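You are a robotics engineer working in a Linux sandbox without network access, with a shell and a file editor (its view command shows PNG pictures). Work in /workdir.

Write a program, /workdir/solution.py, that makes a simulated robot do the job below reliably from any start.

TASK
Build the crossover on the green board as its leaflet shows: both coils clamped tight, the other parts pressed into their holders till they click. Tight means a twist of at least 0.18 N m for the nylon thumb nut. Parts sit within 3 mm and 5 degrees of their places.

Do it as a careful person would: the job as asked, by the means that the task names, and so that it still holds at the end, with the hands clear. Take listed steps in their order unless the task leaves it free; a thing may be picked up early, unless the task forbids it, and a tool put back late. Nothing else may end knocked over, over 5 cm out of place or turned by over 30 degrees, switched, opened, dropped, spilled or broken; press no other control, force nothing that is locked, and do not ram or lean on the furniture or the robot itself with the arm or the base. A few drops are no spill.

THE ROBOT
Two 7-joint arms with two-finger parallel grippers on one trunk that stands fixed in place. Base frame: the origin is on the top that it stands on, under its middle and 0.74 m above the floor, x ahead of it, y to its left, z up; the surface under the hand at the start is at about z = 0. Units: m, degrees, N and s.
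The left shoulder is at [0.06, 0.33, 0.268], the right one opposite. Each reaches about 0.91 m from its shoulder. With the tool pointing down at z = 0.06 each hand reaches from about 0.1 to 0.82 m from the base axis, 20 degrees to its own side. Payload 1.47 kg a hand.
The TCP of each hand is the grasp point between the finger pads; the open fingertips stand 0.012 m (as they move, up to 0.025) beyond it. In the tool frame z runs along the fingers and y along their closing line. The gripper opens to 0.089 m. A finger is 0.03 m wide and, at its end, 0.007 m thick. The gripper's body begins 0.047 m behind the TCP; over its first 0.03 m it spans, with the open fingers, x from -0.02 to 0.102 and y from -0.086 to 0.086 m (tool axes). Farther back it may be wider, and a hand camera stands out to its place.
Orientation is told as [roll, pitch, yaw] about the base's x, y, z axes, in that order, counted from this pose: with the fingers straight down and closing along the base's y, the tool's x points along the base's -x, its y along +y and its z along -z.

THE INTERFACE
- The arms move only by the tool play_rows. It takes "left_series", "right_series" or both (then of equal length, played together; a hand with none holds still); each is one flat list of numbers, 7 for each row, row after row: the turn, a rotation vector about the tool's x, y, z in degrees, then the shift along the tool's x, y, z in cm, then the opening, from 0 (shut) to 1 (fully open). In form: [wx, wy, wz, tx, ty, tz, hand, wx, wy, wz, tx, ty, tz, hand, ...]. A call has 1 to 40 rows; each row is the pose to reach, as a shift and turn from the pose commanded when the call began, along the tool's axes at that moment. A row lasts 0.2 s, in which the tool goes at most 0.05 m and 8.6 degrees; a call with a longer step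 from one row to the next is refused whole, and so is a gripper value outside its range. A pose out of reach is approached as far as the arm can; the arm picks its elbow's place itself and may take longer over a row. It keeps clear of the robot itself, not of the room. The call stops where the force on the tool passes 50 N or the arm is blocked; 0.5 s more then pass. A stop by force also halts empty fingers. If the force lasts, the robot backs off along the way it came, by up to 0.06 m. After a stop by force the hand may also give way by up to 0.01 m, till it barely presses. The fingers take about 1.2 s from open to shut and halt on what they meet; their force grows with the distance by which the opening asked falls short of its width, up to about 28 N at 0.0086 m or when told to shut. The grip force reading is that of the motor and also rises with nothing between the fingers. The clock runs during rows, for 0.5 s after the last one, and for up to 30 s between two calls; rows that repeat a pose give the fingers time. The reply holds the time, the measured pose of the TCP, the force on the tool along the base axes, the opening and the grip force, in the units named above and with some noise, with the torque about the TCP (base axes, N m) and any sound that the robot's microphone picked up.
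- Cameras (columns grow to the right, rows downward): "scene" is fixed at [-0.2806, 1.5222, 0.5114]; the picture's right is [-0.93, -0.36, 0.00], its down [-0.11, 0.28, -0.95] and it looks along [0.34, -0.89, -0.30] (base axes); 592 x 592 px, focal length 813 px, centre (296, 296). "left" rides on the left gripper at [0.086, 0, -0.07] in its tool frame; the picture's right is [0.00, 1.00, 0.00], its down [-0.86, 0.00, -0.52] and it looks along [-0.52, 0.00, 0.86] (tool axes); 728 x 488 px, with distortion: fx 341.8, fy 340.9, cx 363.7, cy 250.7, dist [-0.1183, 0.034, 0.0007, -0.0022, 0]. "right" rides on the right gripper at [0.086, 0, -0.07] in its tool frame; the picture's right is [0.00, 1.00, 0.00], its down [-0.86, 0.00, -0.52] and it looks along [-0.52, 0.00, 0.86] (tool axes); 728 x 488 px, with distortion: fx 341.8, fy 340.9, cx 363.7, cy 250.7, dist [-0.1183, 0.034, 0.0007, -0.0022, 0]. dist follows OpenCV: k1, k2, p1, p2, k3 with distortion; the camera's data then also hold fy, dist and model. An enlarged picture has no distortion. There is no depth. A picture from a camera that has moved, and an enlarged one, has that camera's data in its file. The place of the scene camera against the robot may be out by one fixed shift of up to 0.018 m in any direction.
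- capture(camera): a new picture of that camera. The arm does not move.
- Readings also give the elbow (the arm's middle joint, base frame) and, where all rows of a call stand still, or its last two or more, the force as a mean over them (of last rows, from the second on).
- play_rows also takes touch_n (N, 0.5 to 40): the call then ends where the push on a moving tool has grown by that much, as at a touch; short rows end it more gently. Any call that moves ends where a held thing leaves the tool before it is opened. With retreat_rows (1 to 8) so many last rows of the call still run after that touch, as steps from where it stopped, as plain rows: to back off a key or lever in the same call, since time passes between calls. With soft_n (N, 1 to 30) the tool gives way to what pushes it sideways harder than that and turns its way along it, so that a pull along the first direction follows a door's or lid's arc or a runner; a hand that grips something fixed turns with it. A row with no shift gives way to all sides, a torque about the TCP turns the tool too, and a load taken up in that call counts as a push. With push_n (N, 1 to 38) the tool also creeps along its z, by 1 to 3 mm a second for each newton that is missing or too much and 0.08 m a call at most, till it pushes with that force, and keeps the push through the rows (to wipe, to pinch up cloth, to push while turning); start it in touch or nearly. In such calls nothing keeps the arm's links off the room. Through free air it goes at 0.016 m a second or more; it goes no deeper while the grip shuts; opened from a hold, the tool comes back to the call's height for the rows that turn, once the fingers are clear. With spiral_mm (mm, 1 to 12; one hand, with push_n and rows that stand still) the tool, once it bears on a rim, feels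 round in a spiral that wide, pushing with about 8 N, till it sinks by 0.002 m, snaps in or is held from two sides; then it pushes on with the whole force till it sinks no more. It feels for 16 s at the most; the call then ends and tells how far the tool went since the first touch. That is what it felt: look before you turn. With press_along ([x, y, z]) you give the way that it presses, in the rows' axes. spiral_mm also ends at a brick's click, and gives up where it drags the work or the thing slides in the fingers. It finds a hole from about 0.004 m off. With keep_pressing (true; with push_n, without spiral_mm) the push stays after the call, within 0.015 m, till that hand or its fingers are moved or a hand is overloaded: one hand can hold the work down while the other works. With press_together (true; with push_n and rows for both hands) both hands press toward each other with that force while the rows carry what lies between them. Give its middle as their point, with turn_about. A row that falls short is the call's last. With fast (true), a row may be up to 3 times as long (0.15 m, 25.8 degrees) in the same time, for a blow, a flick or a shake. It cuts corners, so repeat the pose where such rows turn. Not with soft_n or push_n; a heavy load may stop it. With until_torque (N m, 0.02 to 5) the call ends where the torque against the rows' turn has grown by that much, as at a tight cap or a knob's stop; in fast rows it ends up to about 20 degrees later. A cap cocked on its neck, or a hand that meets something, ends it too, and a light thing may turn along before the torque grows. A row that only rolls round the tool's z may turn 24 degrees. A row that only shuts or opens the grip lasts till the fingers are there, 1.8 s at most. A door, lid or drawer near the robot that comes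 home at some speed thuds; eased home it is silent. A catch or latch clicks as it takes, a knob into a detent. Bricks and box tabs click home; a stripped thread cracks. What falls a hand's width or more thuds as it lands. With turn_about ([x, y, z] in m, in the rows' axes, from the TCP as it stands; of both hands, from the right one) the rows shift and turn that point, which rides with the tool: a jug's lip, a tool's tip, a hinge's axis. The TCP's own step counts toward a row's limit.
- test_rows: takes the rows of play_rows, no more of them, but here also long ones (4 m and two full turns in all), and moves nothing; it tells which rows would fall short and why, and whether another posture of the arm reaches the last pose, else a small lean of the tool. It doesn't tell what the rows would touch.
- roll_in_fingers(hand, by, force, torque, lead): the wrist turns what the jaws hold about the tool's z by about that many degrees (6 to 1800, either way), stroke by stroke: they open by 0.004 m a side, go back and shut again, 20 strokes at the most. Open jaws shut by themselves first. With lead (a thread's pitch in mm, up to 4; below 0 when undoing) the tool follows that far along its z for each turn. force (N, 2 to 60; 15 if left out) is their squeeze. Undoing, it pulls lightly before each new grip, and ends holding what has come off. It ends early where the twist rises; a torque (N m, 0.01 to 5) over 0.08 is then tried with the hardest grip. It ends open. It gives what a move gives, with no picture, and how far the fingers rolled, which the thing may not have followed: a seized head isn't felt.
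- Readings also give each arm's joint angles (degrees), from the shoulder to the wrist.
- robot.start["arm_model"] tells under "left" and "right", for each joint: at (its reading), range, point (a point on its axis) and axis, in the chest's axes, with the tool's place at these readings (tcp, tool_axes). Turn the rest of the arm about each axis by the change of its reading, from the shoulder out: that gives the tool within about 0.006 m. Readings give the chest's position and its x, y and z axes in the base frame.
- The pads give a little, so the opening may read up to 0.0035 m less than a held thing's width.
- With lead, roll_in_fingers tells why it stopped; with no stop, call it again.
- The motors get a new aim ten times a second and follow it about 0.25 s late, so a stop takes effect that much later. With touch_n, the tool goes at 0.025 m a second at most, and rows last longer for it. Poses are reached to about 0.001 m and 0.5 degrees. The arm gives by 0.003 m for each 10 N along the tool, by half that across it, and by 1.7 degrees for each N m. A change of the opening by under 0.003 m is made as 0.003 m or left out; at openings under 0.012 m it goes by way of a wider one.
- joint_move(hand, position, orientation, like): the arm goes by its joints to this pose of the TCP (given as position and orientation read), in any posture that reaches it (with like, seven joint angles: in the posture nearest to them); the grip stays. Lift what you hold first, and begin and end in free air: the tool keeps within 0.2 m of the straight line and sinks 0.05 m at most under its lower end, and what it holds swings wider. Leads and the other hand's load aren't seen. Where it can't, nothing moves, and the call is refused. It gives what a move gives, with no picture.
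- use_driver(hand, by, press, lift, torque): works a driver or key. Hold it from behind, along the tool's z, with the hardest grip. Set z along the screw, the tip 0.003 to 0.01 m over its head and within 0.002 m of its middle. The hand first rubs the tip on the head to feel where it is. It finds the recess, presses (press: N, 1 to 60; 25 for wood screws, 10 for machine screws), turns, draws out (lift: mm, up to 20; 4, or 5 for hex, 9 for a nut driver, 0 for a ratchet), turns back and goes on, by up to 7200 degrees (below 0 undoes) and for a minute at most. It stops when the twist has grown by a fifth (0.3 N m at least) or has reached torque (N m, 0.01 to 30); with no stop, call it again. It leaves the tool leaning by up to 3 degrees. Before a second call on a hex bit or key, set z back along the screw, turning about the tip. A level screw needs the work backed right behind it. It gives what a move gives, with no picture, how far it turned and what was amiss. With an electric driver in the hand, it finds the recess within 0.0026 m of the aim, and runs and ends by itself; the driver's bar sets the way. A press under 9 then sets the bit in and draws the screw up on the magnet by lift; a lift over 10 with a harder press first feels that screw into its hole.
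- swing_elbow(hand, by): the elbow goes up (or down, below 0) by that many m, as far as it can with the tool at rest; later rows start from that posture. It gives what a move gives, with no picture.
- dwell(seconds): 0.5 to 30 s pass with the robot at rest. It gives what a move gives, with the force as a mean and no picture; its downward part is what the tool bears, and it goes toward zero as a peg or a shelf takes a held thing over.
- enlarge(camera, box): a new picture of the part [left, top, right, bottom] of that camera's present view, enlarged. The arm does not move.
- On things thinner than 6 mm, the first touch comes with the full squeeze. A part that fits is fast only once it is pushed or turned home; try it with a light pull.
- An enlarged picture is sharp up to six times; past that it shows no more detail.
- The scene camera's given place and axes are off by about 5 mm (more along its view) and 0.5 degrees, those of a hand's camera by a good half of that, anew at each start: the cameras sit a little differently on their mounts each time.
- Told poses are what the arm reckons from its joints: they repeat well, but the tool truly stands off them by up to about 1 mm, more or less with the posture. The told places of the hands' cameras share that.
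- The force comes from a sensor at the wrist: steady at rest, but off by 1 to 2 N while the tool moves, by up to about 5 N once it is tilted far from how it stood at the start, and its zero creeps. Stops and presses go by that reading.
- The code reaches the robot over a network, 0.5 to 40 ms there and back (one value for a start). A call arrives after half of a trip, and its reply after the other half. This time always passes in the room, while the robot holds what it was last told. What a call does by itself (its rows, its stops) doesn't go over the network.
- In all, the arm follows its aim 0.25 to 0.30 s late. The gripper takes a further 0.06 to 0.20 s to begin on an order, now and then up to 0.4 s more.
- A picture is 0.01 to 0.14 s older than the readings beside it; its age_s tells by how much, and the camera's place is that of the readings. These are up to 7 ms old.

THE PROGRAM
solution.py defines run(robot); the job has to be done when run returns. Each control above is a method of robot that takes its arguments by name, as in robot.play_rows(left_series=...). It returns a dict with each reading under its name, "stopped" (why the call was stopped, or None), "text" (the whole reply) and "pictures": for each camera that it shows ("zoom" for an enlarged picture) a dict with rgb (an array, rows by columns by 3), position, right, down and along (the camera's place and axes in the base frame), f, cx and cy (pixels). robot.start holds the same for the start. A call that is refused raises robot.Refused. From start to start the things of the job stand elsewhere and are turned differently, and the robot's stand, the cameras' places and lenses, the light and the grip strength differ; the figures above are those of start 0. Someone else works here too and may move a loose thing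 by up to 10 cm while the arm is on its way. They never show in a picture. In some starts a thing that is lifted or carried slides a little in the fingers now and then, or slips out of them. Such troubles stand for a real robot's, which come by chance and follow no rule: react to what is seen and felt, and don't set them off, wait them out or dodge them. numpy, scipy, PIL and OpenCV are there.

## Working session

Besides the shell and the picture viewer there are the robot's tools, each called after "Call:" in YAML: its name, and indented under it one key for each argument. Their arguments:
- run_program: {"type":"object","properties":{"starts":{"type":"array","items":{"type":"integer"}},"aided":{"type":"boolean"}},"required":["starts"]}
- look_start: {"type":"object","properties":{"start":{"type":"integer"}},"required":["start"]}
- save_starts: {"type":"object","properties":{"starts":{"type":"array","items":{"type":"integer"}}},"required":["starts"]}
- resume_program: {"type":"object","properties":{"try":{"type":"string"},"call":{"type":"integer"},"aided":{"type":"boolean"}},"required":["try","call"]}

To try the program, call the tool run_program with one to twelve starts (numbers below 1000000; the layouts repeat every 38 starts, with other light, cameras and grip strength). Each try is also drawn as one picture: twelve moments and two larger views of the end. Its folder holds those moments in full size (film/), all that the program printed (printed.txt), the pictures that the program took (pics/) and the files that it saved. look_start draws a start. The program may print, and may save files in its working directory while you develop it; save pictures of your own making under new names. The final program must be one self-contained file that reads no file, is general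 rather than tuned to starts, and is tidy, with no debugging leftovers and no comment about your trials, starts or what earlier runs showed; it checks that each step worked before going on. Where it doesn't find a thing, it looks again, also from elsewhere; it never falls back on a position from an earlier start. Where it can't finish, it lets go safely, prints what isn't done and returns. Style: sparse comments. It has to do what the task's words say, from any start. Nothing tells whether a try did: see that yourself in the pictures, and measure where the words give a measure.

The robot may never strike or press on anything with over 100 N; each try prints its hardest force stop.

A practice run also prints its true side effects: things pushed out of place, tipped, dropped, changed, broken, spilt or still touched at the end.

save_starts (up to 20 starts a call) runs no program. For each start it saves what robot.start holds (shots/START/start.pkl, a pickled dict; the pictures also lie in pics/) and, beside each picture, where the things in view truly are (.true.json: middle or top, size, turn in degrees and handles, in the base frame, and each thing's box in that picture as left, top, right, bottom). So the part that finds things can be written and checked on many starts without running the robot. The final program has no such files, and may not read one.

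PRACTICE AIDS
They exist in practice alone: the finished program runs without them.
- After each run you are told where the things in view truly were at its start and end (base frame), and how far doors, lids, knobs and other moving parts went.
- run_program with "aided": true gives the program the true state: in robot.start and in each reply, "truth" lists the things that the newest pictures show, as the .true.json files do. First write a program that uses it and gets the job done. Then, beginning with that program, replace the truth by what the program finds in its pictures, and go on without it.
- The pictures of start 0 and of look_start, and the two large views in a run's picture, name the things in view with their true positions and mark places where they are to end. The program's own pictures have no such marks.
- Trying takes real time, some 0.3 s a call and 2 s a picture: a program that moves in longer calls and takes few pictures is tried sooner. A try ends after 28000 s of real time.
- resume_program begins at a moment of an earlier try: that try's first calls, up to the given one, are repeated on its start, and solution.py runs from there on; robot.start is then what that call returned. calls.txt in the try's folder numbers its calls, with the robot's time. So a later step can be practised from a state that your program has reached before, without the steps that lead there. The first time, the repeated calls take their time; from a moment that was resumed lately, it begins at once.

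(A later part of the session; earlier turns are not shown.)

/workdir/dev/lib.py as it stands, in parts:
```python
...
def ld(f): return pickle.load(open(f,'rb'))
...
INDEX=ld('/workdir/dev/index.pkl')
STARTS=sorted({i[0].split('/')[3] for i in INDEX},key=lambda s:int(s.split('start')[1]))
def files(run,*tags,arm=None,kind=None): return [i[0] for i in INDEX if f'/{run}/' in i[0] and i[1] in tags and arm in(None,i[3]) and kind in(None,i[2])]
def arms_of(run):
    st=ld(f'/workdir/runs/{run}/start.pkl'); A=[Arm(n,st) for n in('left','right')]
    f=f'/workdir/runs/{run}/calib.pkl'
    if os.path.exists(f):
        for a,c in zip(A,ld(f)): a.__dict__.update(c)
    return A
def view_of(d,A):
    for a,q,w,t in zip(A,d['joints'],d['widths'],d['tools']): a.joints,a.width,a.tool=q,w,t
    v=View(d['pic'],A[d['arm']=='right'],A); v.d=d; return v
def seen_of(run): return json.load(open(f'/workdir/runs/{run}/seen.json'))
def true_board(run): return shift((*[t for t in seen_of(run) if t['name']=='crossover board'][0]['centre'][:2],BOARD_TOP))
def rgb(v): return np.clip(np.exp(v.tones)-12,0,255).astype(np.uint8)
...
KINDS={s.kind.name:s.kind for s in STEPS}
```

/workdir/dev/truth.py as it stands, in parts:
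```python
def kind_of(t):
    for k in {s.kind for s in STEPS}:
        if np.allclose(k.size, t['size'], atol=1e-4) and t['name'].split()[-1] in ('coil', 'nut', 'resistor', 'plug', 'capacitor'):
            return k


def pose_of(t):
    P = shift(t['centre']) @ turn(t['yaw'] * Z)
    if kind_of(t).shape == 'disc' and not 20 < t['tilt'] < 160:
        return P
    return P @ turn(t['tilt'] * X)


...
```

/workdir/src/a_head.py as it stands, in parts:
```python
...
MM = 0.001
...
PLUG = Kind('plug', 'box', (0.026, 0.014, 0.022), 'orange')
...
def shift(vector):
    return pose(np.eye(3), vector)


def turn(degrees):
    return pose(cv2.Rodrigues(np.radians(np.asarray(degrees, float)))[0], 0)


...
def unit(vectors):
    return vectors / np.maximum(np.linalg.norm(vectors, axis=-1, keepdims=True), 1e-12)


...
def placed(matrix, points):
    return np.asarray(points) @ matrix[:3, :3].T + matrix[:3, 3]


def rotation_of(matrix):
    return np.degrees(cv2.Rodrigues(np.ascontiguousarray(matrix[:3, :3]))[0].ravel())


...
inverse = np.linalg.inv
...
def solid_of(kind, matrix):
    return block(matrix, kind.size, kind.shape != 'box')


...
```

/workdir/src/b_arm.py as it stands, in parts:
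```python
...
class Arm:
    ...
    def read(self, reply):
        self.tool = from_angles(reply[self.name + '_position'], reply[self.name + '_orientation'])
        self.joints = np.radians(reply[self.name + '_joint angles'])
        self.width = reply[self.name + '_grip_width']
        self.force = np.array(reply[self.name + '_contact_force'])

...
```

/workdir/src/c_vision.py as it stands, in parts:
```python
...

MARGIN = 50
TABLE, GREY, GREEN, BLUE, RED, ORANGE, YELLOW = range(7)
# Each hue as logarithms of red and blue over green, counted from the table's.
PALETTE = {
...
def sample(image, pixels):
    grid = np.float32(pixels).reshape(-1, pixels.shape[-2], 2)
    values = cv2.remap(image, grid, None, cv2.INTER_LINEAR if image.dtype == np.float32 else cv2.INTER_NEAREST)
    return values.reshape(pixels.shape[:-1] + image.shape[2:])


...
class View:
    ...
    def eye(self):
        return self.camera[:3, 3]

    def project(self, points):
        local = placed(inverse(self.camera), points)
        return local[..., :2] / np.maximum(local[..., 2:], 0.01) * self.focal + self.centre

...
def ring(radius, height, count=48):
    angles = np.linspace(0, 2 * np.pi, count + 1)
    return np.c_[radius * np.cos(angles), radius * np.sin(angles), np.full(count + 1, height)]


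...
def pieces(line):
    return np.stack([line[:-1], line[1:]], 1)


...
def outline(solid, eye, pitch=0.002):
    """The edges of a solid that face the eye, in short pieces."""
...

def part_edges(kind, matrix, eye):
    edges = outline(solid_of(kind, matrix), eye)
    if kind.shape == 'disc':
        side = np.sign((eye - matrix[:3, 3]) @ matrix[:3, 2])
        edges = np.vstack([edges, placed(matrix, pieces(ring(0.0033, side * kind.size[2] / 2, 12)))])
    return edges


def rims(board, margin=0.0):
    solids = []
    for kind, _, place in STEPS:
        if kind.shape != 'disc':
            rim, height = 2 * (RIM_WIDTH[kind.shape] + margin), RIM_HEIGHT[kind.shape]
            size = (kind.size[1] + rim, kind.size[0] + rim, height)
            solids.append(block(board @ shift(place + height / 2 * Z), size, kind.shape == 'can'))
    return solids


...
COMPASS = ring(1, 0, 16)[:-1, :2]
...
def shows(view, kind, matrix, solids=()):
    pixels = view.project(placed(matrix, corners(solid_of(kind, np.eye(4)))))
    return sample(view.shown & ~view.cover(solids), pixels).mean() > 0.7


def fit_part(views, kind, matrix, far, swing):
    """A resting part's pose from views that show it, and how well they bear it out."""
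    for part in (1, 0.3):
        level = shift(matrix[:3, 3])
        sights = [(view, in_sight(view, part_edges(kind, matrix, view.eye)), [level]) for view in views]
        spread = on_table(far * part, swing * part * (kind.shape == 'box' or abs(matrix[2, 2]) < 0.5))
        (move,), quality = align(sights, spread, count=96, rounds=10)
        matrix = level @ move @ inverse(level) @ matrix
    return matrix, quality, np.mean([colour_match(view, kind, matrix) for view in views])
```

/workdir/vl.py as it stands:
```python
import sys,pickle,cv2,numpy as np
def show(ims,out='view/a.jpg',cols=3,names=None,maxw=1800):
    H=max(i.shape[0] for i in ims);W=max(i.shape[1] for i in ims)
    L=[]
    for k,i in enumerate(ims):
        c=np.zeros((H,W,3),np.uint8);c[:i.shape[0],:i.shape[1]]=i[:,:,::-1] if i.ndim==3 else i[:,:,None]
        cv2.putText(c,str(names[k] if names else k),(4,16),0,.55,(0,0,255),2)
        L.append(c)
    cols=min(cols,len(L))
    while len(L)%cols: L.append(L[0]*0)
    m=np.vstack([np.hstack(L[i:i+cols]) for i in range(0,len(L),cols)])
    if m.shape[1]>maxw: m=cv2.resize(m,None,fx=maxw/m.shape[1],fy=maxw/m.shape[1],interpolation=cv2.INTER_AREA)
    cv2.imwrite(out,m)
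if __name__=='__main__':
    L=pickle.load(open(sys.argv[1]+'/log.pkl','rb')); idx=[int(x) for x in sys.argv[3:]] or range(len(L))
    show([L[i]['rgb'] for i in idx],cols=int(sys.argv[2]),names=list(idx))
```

```bash
cd /workdir && cat > /tmp/t5.py <<'E'
exec(open('/workdir/dev/lib.py').read())
for run in STARTS:
    last={}
    fs=sorted(i[0] for i in INDEX if f'/{run}/' in i[0] and not i[1].endswith('zoom'))
    S=seen_of(run); touched=set()
    for f in fs:
        d=ld(f)
        for t in d['truth'] or []:
            c=[s for s in S if s['name']==t['name'] and np.allclose(s['size'],t['size'],atol=1e-4)]
            if not c: continue
            s=min(c,key=lambda s:np.linalg.norm(np.subtract(s['centre'],t['centre'])))
            e=np.linalg.norm(np.subtract(s['centre'],t['centre']))
            B=true_board(run)[:3,3]
            onb=abs(t['centre'][0]-B[0])<.08 and abs(t['centre'][1]-B[1])<.125
            if e>.006 and id(s) not in touched:
                touched.add(id(s))
                if abs(t['centre'][2]-s['centre'][2])<.002 and not onb and d['tag']!='search' : print(run,f[-18:],d.get('kind'),'|',t['name'],t['size'],np.array(s['centre']),s['yaw'],np.array(t['centre']),t['yaw'],'%.3f'%e)
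E
python3 /tmp/t5.py
```

```text
021_start3 data/041_sight.pkl white resistor | ceramic resistor [0.06, 0.014, 0.019] [0.474 0.124 0.007] 57.0 [0.532 0.199 0.007] 56.0 0.095
021_start5 data/059_sight.pkl plug | terminal plug [0.026, 0.014, 0.022] [0.369 0.044 0.007] -114.0 [0.46  0.099 0.007] 120.0 0.106
021_start6 data/022_sight.pkl large coil | large coil [0.058, 0.058, 0.028] [0.43  0.245 0.014] -61.0 [0.399 0.287 0.014] -58.0 0.052
021_start8 data/060_sight.pkl plug | terminal plug [0.026, 0.014, 0.022] [ 0.421 -0.058  0.007] 153.0 [0.481 0.12  0.007] -90.0 0.188
021_start9 data/014_board.pkl None | felt pad [0.054, 0.054, 0.02] [ 0.38  -0.135  0.01 ] 90.0 [ 0.385 -0.04   0.01 ] 90.0 0.095
021_start9 data/059_sight.pkl plug | terminal plug [0.026, 0.014, 0.022] [0.094 0.055 0.007] -118.0 [0.18  0.04  0.007] -60.0 0.087
021_start11 data/022_sight.pkl large coil | large coil [0.058, 0.058, 0.028] [0.11  0.136 0.014] 64.0 [0.083 0.199 0.014] 65.0 0.069
```

```bash
cd /workdir && grep -h "slipped" runs/02*/printed.txt | sort | uniq -c; for r in runs/020_start1 runs/021_*; do grep -B6 "FOUND" $r/log.txt | grep -E "FOUND|thud|left the|leaves|slip" | cut -c1-330 | sed "s|^|$r |" | sed 's/runs\/02._//' | head -6; done
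```

```text
      1 C2: the black capacitor slipped out of the left hand
      1 C2: the black capacitor slipped out of the right hand
      1 OUT: the plug slipped out of the left hand
start1    FOUND {'name': 'round capacitor', 'centre': [0.34, 0.22, 0.023], 'size': [0.03, 0.03, 0.046], 'yaw': -9.0, 'tilt': 180, 'foot_top_z': [0.0, 0.046]} lost at [340. 220.  23.]
start1    FOUND {'name': 'round capacitor', 'centre': [0.34, 0.22, 0.023], 'size': [0.03, 0.03, 0.046], 'yaw': -9.0, 'tilt': 180, 'foot_top_z': [0.0, 0.046]} lost at [340. 220.  23.]
start1    FOUND {'name': 'round capacitor', 'centre': [0.34, 0.22, 0.023], 'size': [0.03, 0.03, 0.046], 'yaw': -9.0, 'tilt': 180, 'foot_top_z': [0.0, 0.046]} lost at [340. 220.  23.]
start1    FOUND {'name': 'round capacitor', 'centre': [0.34, 0.22, 0.023], 'size': [0.03, 0.03, 0.046], 'yaw': -9.0, 'tilt': 180, 'foot_top_z': [0.0, 0.046]} lost at [340. 220.  23.]
start1    FOUND {'name': 'round capacitor', 'centre': [0.34, 0.22, 0.023], 'size': [0.03, 0.03, 0.046], 'yaw': -9.0, 'tilt': 180, 'foot_top_z': [0.0, 0.046]} lost at [340. 220.  23.]
start1    FOUND {'name': 'round capacitor', 'centre': [0.34, 0.22, 0.023], 'size': [0.03, 0.03, 0.046], 'yaw': -9.0, 'tilt': 180, 'foot_top_z': [0.0, 0.046]} lost at [340. 220.  23.]
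start10  976.5 joint l  [316.4 259.  108.5] F [ 0.4 -0.1  0.3] w0.0 g20 [26, -32, -10, 167, -10, 44, -119] stopped (left hand): the held thing left the tool; the commanded pose is now the measured one
start10    FOUND {'name': 'round capacitor', 'centre': [0.28, 0.226, 0.011], 'size': [0.022, 0.022, 0.036], 'yaw': 125.0, 'tilt': 90, 'foot_top_z': [-0.004, 0.027]} lost at [314.6 257.5  95.2]
start11    FOUND {'name': 'ceramic resistor', 'centre': [0.016, -0.25, 0.006], 'size': [0.046, 0.012, 0.018], 'yaw': -140.0, 'tilt': 90, 'foot_top_z': [0.0, 0.012]} lost at [  16. -250.    6.]
start11    FOUND {'name': 'ceramic resistor', 'centre': [0.016, -0.25, 0.006], 'size': [0.046, 0.012, 0.018], 'yaw': -140.0, 'tilt': 90, 'foot_top_z': [0.0, 0.012]} lost at [  16. -250.    6.]
start11    FOUND {'name': 'ceramic resistor', 'centre': [0.016, -0.25, 0.006], 'size': [0.046, 0.012, 0.018], 'yaw': -140.0, 'tilt': 90, 'foot_top_z': [0.0, 0.012]} lost at [  16. -250.    6.]
start11    FOUND {'name': 'ceramic resistor', 'centre': [0.016, -0.25, 0.006], 'size': [0.046, 0.012, 0.018], 'yaw': -140.0, 'tilt': 90, 'foot_top_z': [0.0, 0.012]} lost at [  16. -250.    6.]
start11    FOUND {'name': 'ceramic resistor', 'centre': [0.016, -0.25, 0.006], 'size': [0.046, 0.012, 0.018], 'yaw': -140.0, 'tilt': 90, 'foot_top_z': [0.0, 0.012]} lost at [  16. -250.    6.]
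start11    FOUND {'name': 'ceramic resistor', 'centre': [0.016, -0.25, 0.006], 'size': [0.046, 0.012, 0.018], 'yaw': -140.0, 'tilt': 90, 'foot_top_z': [0.0, 0.012]} lost at [  16. -250.    6.]
start5  710.2 joint l  [445.5  89.6 112.4] F [ 0.6  2.  -0.2] w0.0 g23 [37, 7, -5, 130, 1, 44, 142] stopped (left hand): the held thing left the tool; the commanded pose is now the measured one
start5    FOUND {'name': 'terminal plug', 'centre': [0.423, 0.073, 0.007], 'size': [0.026, 0.014, 0.022], 'yaw': -82.0, 'tilt': 90, 'foot_top_z': [0.0, 0.014]} lost at [443.7  87.6  93.3]
start8  968.1 joint r  [299.6 124.3 115.5] F [-0.5  0.3  0.4] w0.0 g21 [61, 16, 1, 116, 0, 48, 153] heard: thud | stopped (right hand): the held thing left the tool; the commanded pose is now the measured one
start8  968.5 play_ r  [299.6 124.2 115.5] F [-0.5  0.3  0.3] w0.0 g22  stopped in row 1 (right hand): the held thing left the tool; the commanded pose is now the measured one
start8    FOUND {'name': 'round capacitor', 'centre': [0.299, 0.16, 0.011], 'size': [0.022, 0.022, 0.036], 'yaw': 2.0, 'tilt': 90, 'foot_top_z': [-0.001, 0.024]} lost at [299.6 120.3 103. ]
```

```bash
cd /workdir && cat > /tmp/t6.py <<'E'
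exec(open('/workdir/dev/lib.py').read())
ims=[];names=[]
for k in list(KINDS)[3:]:
    for tag in ('giver','taker','seatzoom'):
        fs=[i[0] for i in INDEX if i[1]==tag and i[2]==k]
        for f in fs[1:40:6][:2]:
            d=ld(f); im=d['pic']['rgb']
            if tag!='seatzoom': im=cv2.resize(im[200:440,184:544],(728,485))
            ims.append(im); names.append(f.split('/')[3][4:]+' '+f.split('/')[-1][:-4])
show(ims,'view/a.jpg',6,names,2000)
E
python3 /tmp/t6.py
```

```text
(no output)
```

View /workdir/view/a.jpg

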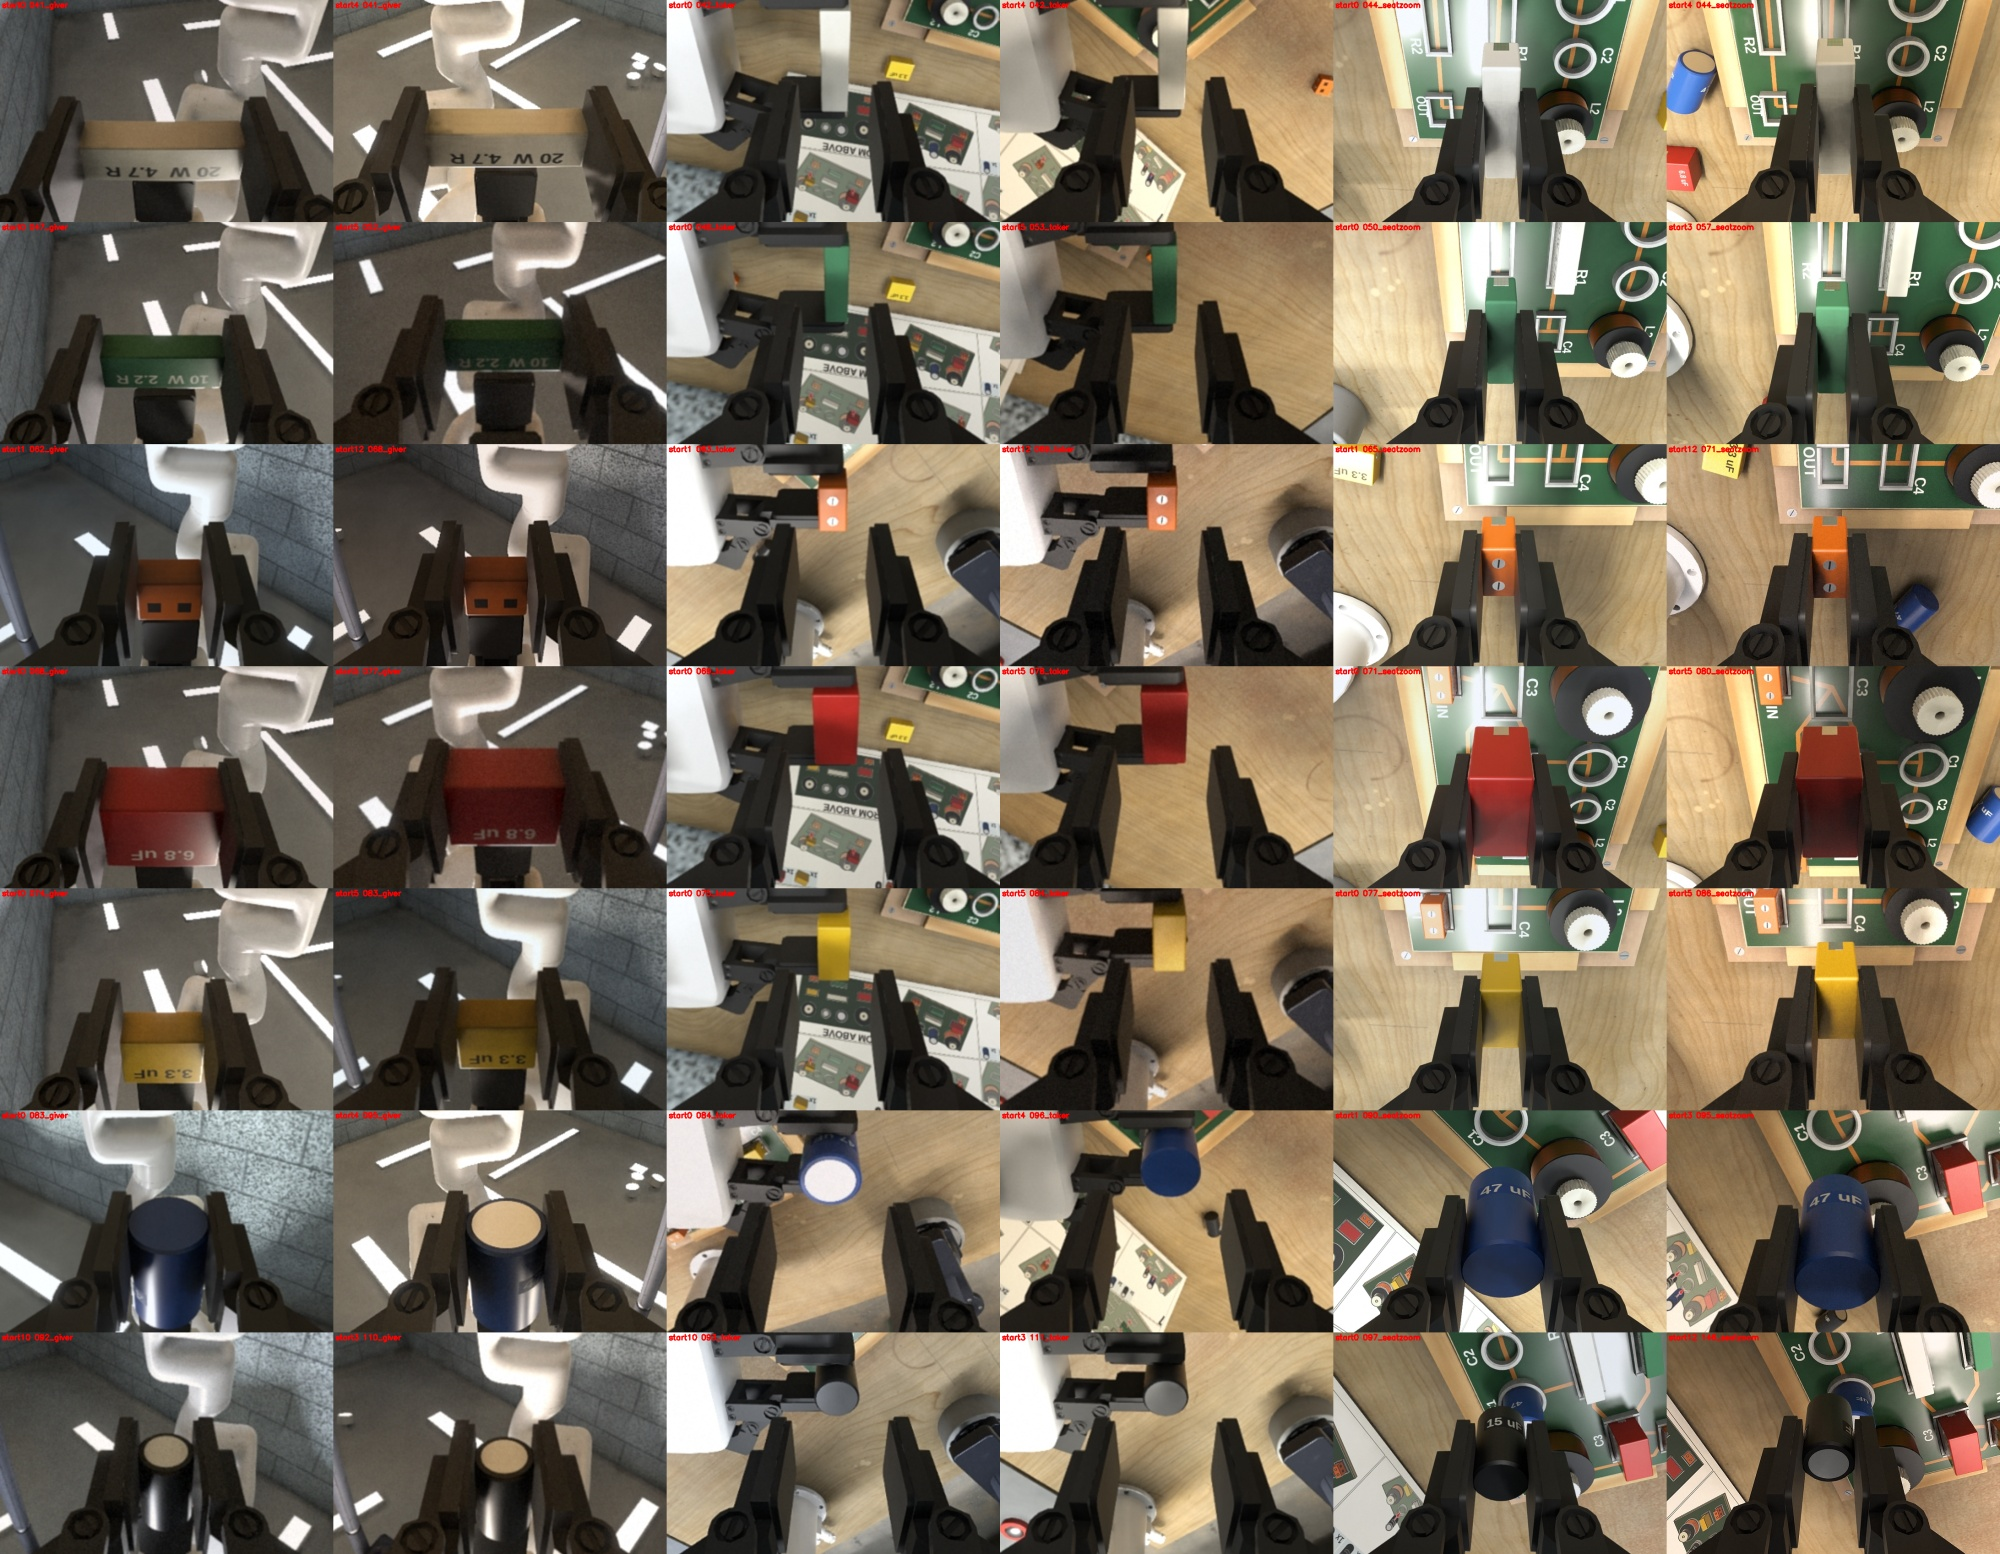

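```bash
cd /workdir && cat > /tmp/t7.py <<'E'
exec(open('/workdir/dev/lib.py').read())
rng=np.random.default_rng(1)
rows=[];names=[]
def rect(v,M,o,a,b,n=6):
    A,B=np.meshgrid(np.arange(-32,32,1/n)*MM,np.arange(24,-24,-1/n)*MM)
    P=placed(M,o+A[...,None]*a+B[...,None]*b)
    im=sample(np.float32(rgb(v)),v.project(P)).astype(np.uint8).copy()
    for k in range(-20,21,5): cv2.line(im,(0,int((24-k)*n)),(12 if k else 25,int((24-k)*n)),(255,0,0),1)
    for k in range(-30,31,5): cv2.line(im,(int((32+k)*n),0),(int((32+k)*n),12 if k else 25),(255,0,0),1)
    return im
for k in list(KINDS)[3:]:
    kind=KINDS[k]; n=0
    for f in [i[0] for i in INDEX if i[1]=='sightzoom' and i[2]==k][3::3]:
        d=ld(f); A=arms_of(f.split('/')[3]); v=view_of(d,A)
        t=min([t for t in d['truth'] if kind_of(t) is kind],key=lambda t:np.linalg.norm(d['guess'][:3,3]-t['centre']),default=None)
        if not t or not shows(v,kind,pose_of(t)) or abs(t['tilt']-90)>5: continue
        M,q,c=fit_part([v],kind,pose_of(t),.002,3)
        rows.append(rect(v,M,Y*kind.size[1]/2*(1 if kind.shape=='box' else .8),-X,Z)); names.append(f'{k} q{q:.2f}'); n+=1
        if n==2: break
    for f in [i[0] for i in INDEX if i[1]=='seatzoom' and i[2]==k][:1]:
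        d=ld(f); A=arms_of(f.split('/')[3]); v=view_of(d,A); M=d['guess']
        s=np.sign((v.eye-M[:3,3])@M[:3,0])
        rows.append(rect(v,M,s*X*kind.size[0]/2,Y,Z)); names.append('end')
        rows.append(rect(v,M,Z*kind.size[2]/2,X,Y)); names.append('top')
show(rows,'view/a.jpg',4,names,1600)
E
python3 /tmp/t7.py
```

```text
(no output)
```

View /workdir/view/a.jpg

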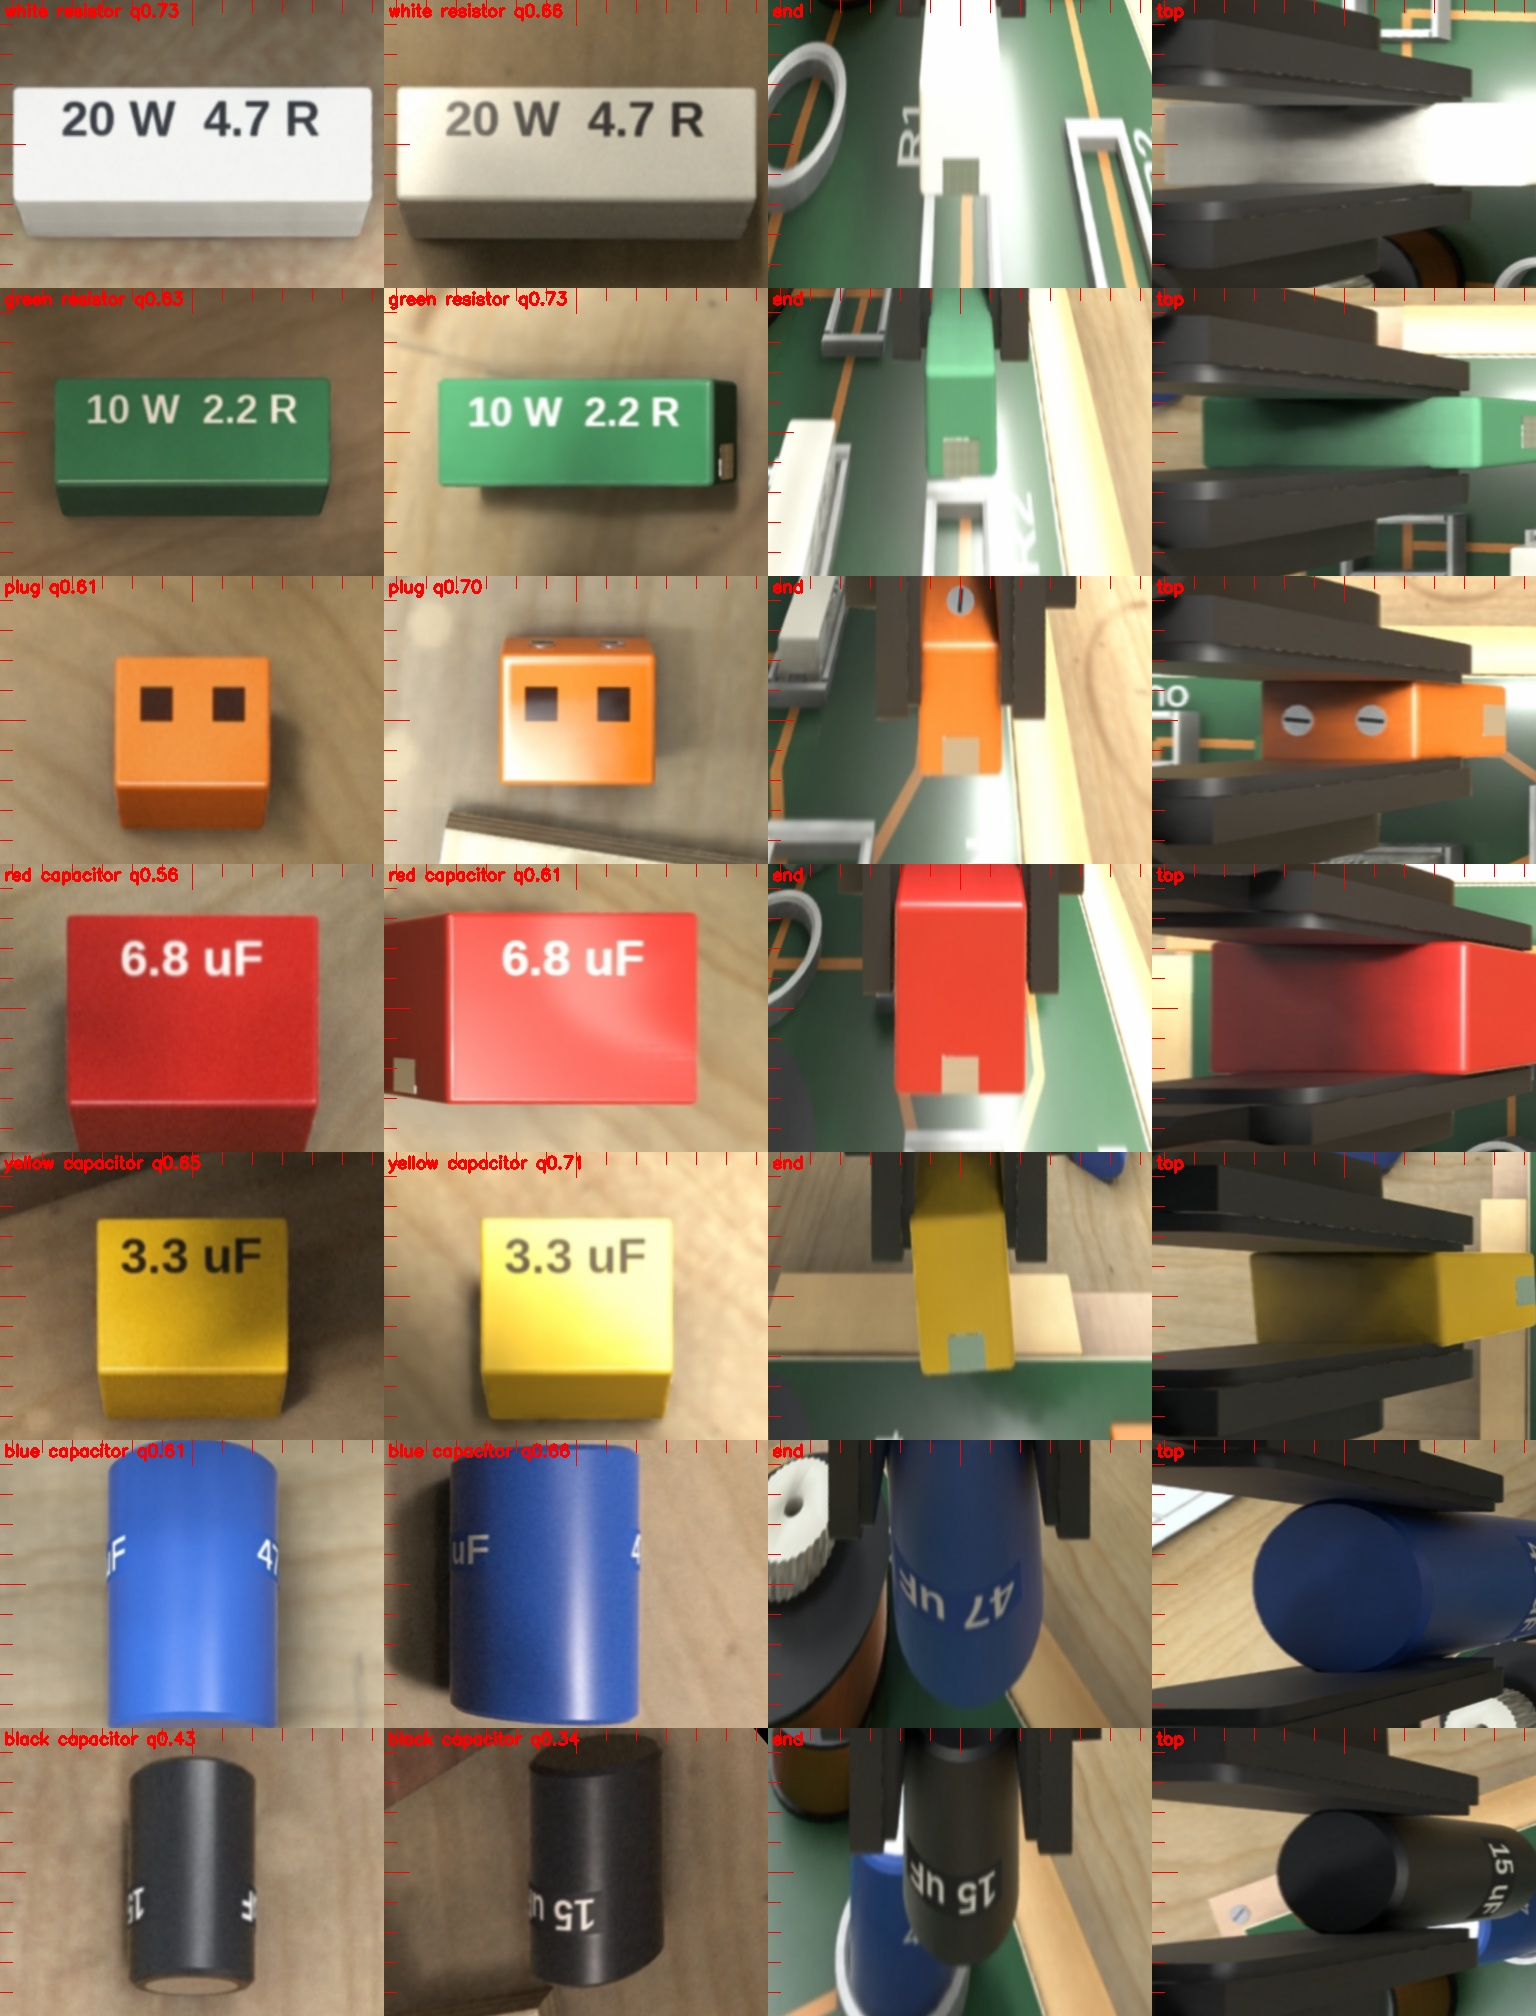

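```bash
cd /workdir && cat > /tmp/t8.py <<'E'
exec(open('/workdir/dev/lib.py').read())
ims=[];names=[]
for f in [i[0] for i in INDEX if i[1]=='seatzoom' and i[2] in('blue capacitor','black capacitor')]:
    d=ld(f); T=d['tool']; yaw=np.degrees(np.arctan2(T[1,0],T[0,0]))
    if abs(abs(yaw)-90)>35: ims.append(d['pic']['rgb']); names.append('%s yaw %.0f'%(f.split('/')[3][4:],yaw))
print(len(ims))
show(ims[:12],'view/a.jpg',3,names,1900)
E
python3 /tmp/t8.py
```

```text
14
```

View /workdir/view/a.jpg

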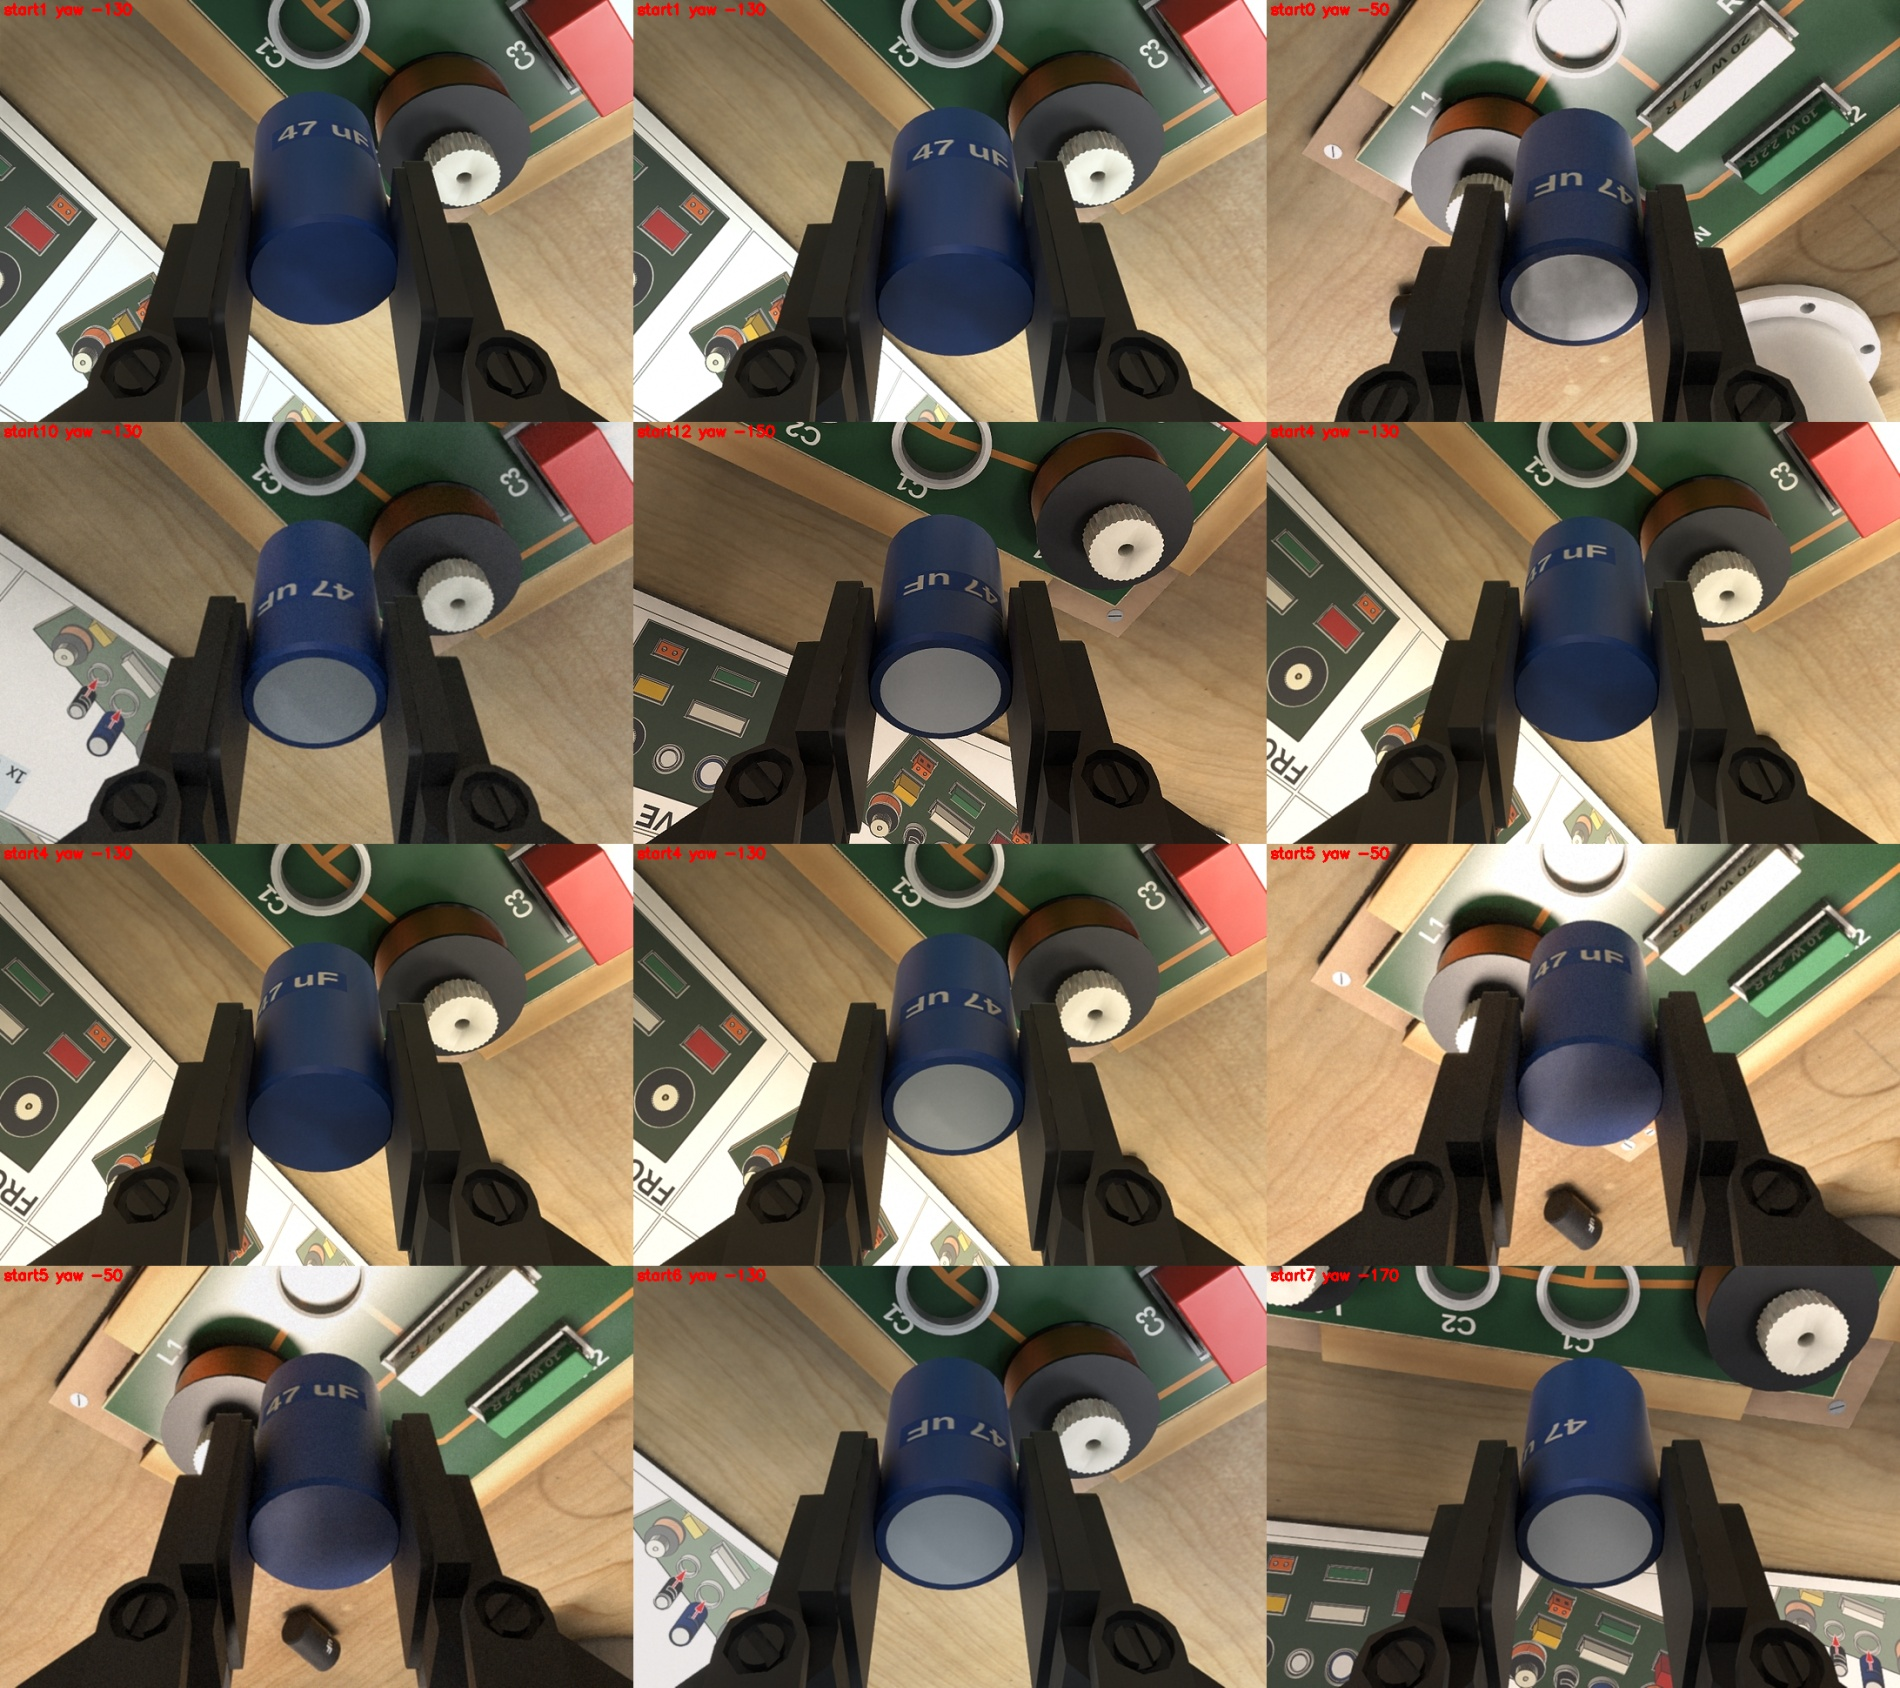

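```bash
cd /workdir && python3 - <<'E'
p='/workdir/src/c_vision.py'; s=open(p).read()
a=s.index('def part_edges'); b=s.index('def rims')
s=s[:a]+'''def polygon(*points):
    return np.vstack([np.linspace(start, end, 4)[:-1] for start, end in zip(points, points[1:])] + [points[-1]]) * MM


def fittings(kind):
    """Outlines of the holes and metal pieces on a part, each with the normal of its face."""
    length, depth, height = np.array(kind.size) / 2
    if kind.shape == 'disc':
        return [(ring(0.0033, side * height, 12), side * Z) for side in (1, -1)]
    if kind.shape == 'can':
        return [(ring(0.82 * length, height, 32), Z)]
    contact = polygon((0, 3, 2), (0, 3, 6), (0, -3, 6), (0, -3, 2))
    lines = [(contact + (side * length, 0, -height), side * X) for side in (1, -1)]
    for x in (0.006, -0.006) if kind is PLUG else ():
        hole = polygon((-2.75, 0, 0), (2.75, 0, 0), (2.75, 0, 5.5), (-2.75, 0, 5.5), (-2.75, 0, 0))
        lines += [(hole + (x, depth, 0), Y), (ring(0.0026, height, 10) + x * X, Z)]
    return lines


def lettering(kind):
    """Points in the band of print on a part, each with the normal of its face."""
    length, depth, height = kind.size
    if kind.shape == 'can':
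        return [(normal * length / 2 + (0.16 * height + z) * Z, normal) for normal in ring(1, 0, 40) for z in (MM, -MM)]
    spots = product((1, -1), np.arange(-0.3 * length, 0.3 * length, 0.0015), (MM, -MM)) if kind is not PLUG else ()
    return [((x, side * depth / 2, 0.23 * height + z), side * Y) for side, x, z in spots]


def part_edges(kind, matrix, eye, plain=False):
    solid, local = solid_of(kind, matrix), placed(inverse(matrix), eye)
    edges = [outline(solid._replace(half=solid.half - BEVEL[kind.shape]), eye)]
    if not plain or kind.shape == 'disc':
        edges += [placed(matrix, pieces(line)) for line, normal in fittings(kind) if unit(local - line[0]) @ normal > 0.2]
    return np.vstack(edges)


def alike(kind):
    """Turns that leave the shape of a part as it is."""
    return [np.eye(4), turn(180 * Y), turn(180 * Z), turn(180 * X)][:{'disc': 1, 'can': 2, 'box': 2 + 2 * (kind is PLUG)}[kind.shape]]


def mark_evidence(view, kind, matrix):
    """Counts the print and fittings that show where this pose has them, less those that are missing."""
    marks = lettering(kind) + [(point, normal) for line, normal in fittings(kind) for point in line]
    points, normals = (np.array(column) for column in zip(*marks))
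    facing = (unit(placed(inverse(matrix), view.eye) - points) * normals).sum(1)
    pixels = view.project(placed(matrix, points))
    scale = view.focal[0] * MM / np.linalg.norm(view.eye - matrix[:3, 3])
    reach = max(scale * 0.5, 0.5)
    steep = np.max([sample(view.steepness, pixels + reach * way) for way in COMPASS[::2]], 0)
    seen = np.clip(steep / 0.04 - 1, -0.5, 1)
    return (seen * np.clip(2 * facing - 0.5, 0, 1) * sample(view.filled, pixels)).sum() * min(scale / 2, 1) ** 2


'''+s[b:]
s=s.replace("MARGIN = 50\n","MARGIN = 50\nBEVEL = {'disc': 0, 'box': 0.0001, 'can': np.array((0, 0, 0.0007))}\n")
s=s.replace("part_edges(kind, matrix, view.eye)), [level])","part_edges(kind, matrix, view.eye, True)), [level])")
open(p,'w').write(s)
E
cat > /tmp/t9.py <<'E'
exec(open('/workdir/dev/lib.py').read())
rng=np.random.default_rng(1); R=[]
for run in STARTS[int(sys.argv[1])::2]:
    A=arms_of(run)
    for f in files(run,'sightzoom'):
        d=ld(f); kind=KINDS[d['kind']]; v=view_of(d,A)
        t=min([t for t in d['truth'] if kind_of(t) is kind],key=lambda t:np.linalg.norm(d['guess'][:3,3]-t['centre']),default=None)
        if not t or not shows(v,kind,pose_of(t)): continue
        T=pose_of(t); P=shift((*rng.normal(0,.002,2),0))@shift(T[:3,3])@turn(rng.normal(0,3)*Z)@shift(-T[:3,3])@T
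        M,q,c=fit_part([v],kind,P,.004,6)
        ev=[mark_evidence(v,kind,M@a) for a in alike(kind)] if kind.shape!='disc' else [0,0]
        R.append((f,kind.name,(M-T)[:3,3]@v.tool[:3,:3]*1000,rotation_of(M@inverse(T))[2],q,c,ev,M,t))
pickle.dump(R,open(f'/tmp/sz{sys.argv[1]}.pkl','wb'))
E
python3 /tmp/t9.py 0 & python3 /tmp/t9.py 1; wait
cat > /tmp/t10.py <<'E'
exec(open('/workdir/dev/lib.py').read())
np.set_printoptions(precision=1)
R=ld('/tmp/sz0.pkl')+ld('/tmp/sz1.pkl')
for k in KINDS:
    r=[o for o in R if o[1]==k]; e=np.array([o[2] for o in r])
    print(k,len(r),'mean',e.mean(0),'sd',e.std(0),'max',abs(e).max(0),'yaw',np.percentile([abs(o[3]) for o in r],[50,90,100]),'q',np.percentile([o[4]*100 for o in r],[0,10,50]),'c',np.percentile([o[5]*100 for o in r],[0,10,50]))
    if KINDS[k].shape!='disc': print('    margins',np.sort([o[6][0]-max(o[6][1:]) for o in r]).round().astype(int).tolist())
E
python3 /tmp/t10.py
```

```text
large coil 15 mean [-0.6  0.2 -0. ] sd [0.4 0.6 0.1] max [1.5 1.2 0.4] yaw [2.  4.1 4.2] q [42.  50.4 61.5] c [ 98.4  99.1 100. ]
small coil 15 mean [ 0.4 -0.   0. ] sd [2.  0.7 0. ] max [7.4 1.6 0. ] yaw [2.4 4.  4.7] q [20.2 54.3 60.6] c [ 93.8  95.9 100. ]
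thumb nut 34 mean [ 0.5  0.4 -0. ] sd [2.5 0.8 0.3] max [7.6 2.5 1.7] yaw [1.6 3.7 7.4] q [15.4 21.3 35.5] c [34.4 56.1 85.9]
white resistor 17 mean [-0.3  0.2  0. ] sd [0.5 0.5 0. ] max [1.2 1.3 0. ] yaw [0.2 0.4 0.5] q [49.7 51.2 62.3] c [73.4 81.6 90.6]
    margins [24, 42, 50, 51, 51, 51, 52, 52, 52, 52, 53, 53, 53, 54, 54, 54, 55]
green resistor 16 mean [-0.2  0.3 -0. ] sd [0.6 0.7 0.1] max [1.4 1.7 0.3] yaw [0.5 0.8 0.9] q [59.9 60.6 68.1] c [46.9 61.7 94.5]
    margins [2, 21, 29, 35, 41, 41, 41, 46, 46, 47, 49, 49, 50, 50, 50, 50]
plug 37 mean [-0.5  0.1  0. ] sd [0.6 0.5 0.1] max [2.1 1.1 0.5] yaw [0.2 0.8 1.4] q [58.9 63.1 70.5] c [-18.8  27.5  87.5]
    margins [-3, 2, 11, 22, 22, 22, 23, 23, 23, 24, 24, 24, 24, 25, 25, 26, 26, 26, 26, 26, 26, 26, 26, 26, 26, 26, 26, 26, 26, 26, 26, 26, 26, 26, 26, 26, 26]
red capacitor 20 mean [-0.5 -0.1  0. ] sd [0.6 0.6 0.1] max [1.6 1.6 0.2] yaw [0.3 0.4 0.6] q [56.8 57.4 69.6] c [12.5 85.  98.4]
    margins [0, 4, 35, 38, 39, 40, 40, 40, 41, 41, 41, 41, 42, 42, 43, 43, 44, 44, 48, 51]
yellow capacitor 14 mean [-0.2  0.4 -0. ] sd [0.6 0.5 0. ] max [1.8 1.6 0.2] yaw [0.2 0.7 0.8] q [63.  64.3 71.1] c [12.5 46.7 89.8]
    margins [2, 31, 31, 32, 32, 33, 33, 33, 33, 33, 33, 34, 34, 41]
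blue capacitor 39 mean [ 0.5 -0.4  0.1] sd [2.6 2.3 0.2] max [11.9 10.   0.6] yaw [0.6 3.7 9.8] q [ 6.9 38.2 57.6] c [37.5 59.4 98.4]
    margins [-26, -23, -19, -17, -17, -11, -8, -8, -7, -7, -5, 2, 2, 3, 5, 6, 7, 7, 7, 7, 7, 8, 8, 9, 10, 11, 13, 13, 13, 17, 19, 20, 20, 21, 21, 21, 24, 26, 29]
black capacitor 47 mean [-0.4  0.2 -0. ] sd [3.4 1.7 0.2] max [21.5  8.3  0.9] yaw [ 0.8  3.5 10.3] q [13.8 42.2 52.5] c [ 1.6 17.5 75. ]
    margins [-22, -21, -20, -19, -19, -18, -18, -18, -17, -17, -14, -13, -10, -9, -9, -9, -9, -9, -8, -7, -7, -6, -6, -5, -3, -1, -1, -1, -1, -1, 0, 0, 4, 7, 13, 13, 15, 16, 16, 17, 17, 18, 18, 18, 18, 18, 22]
```

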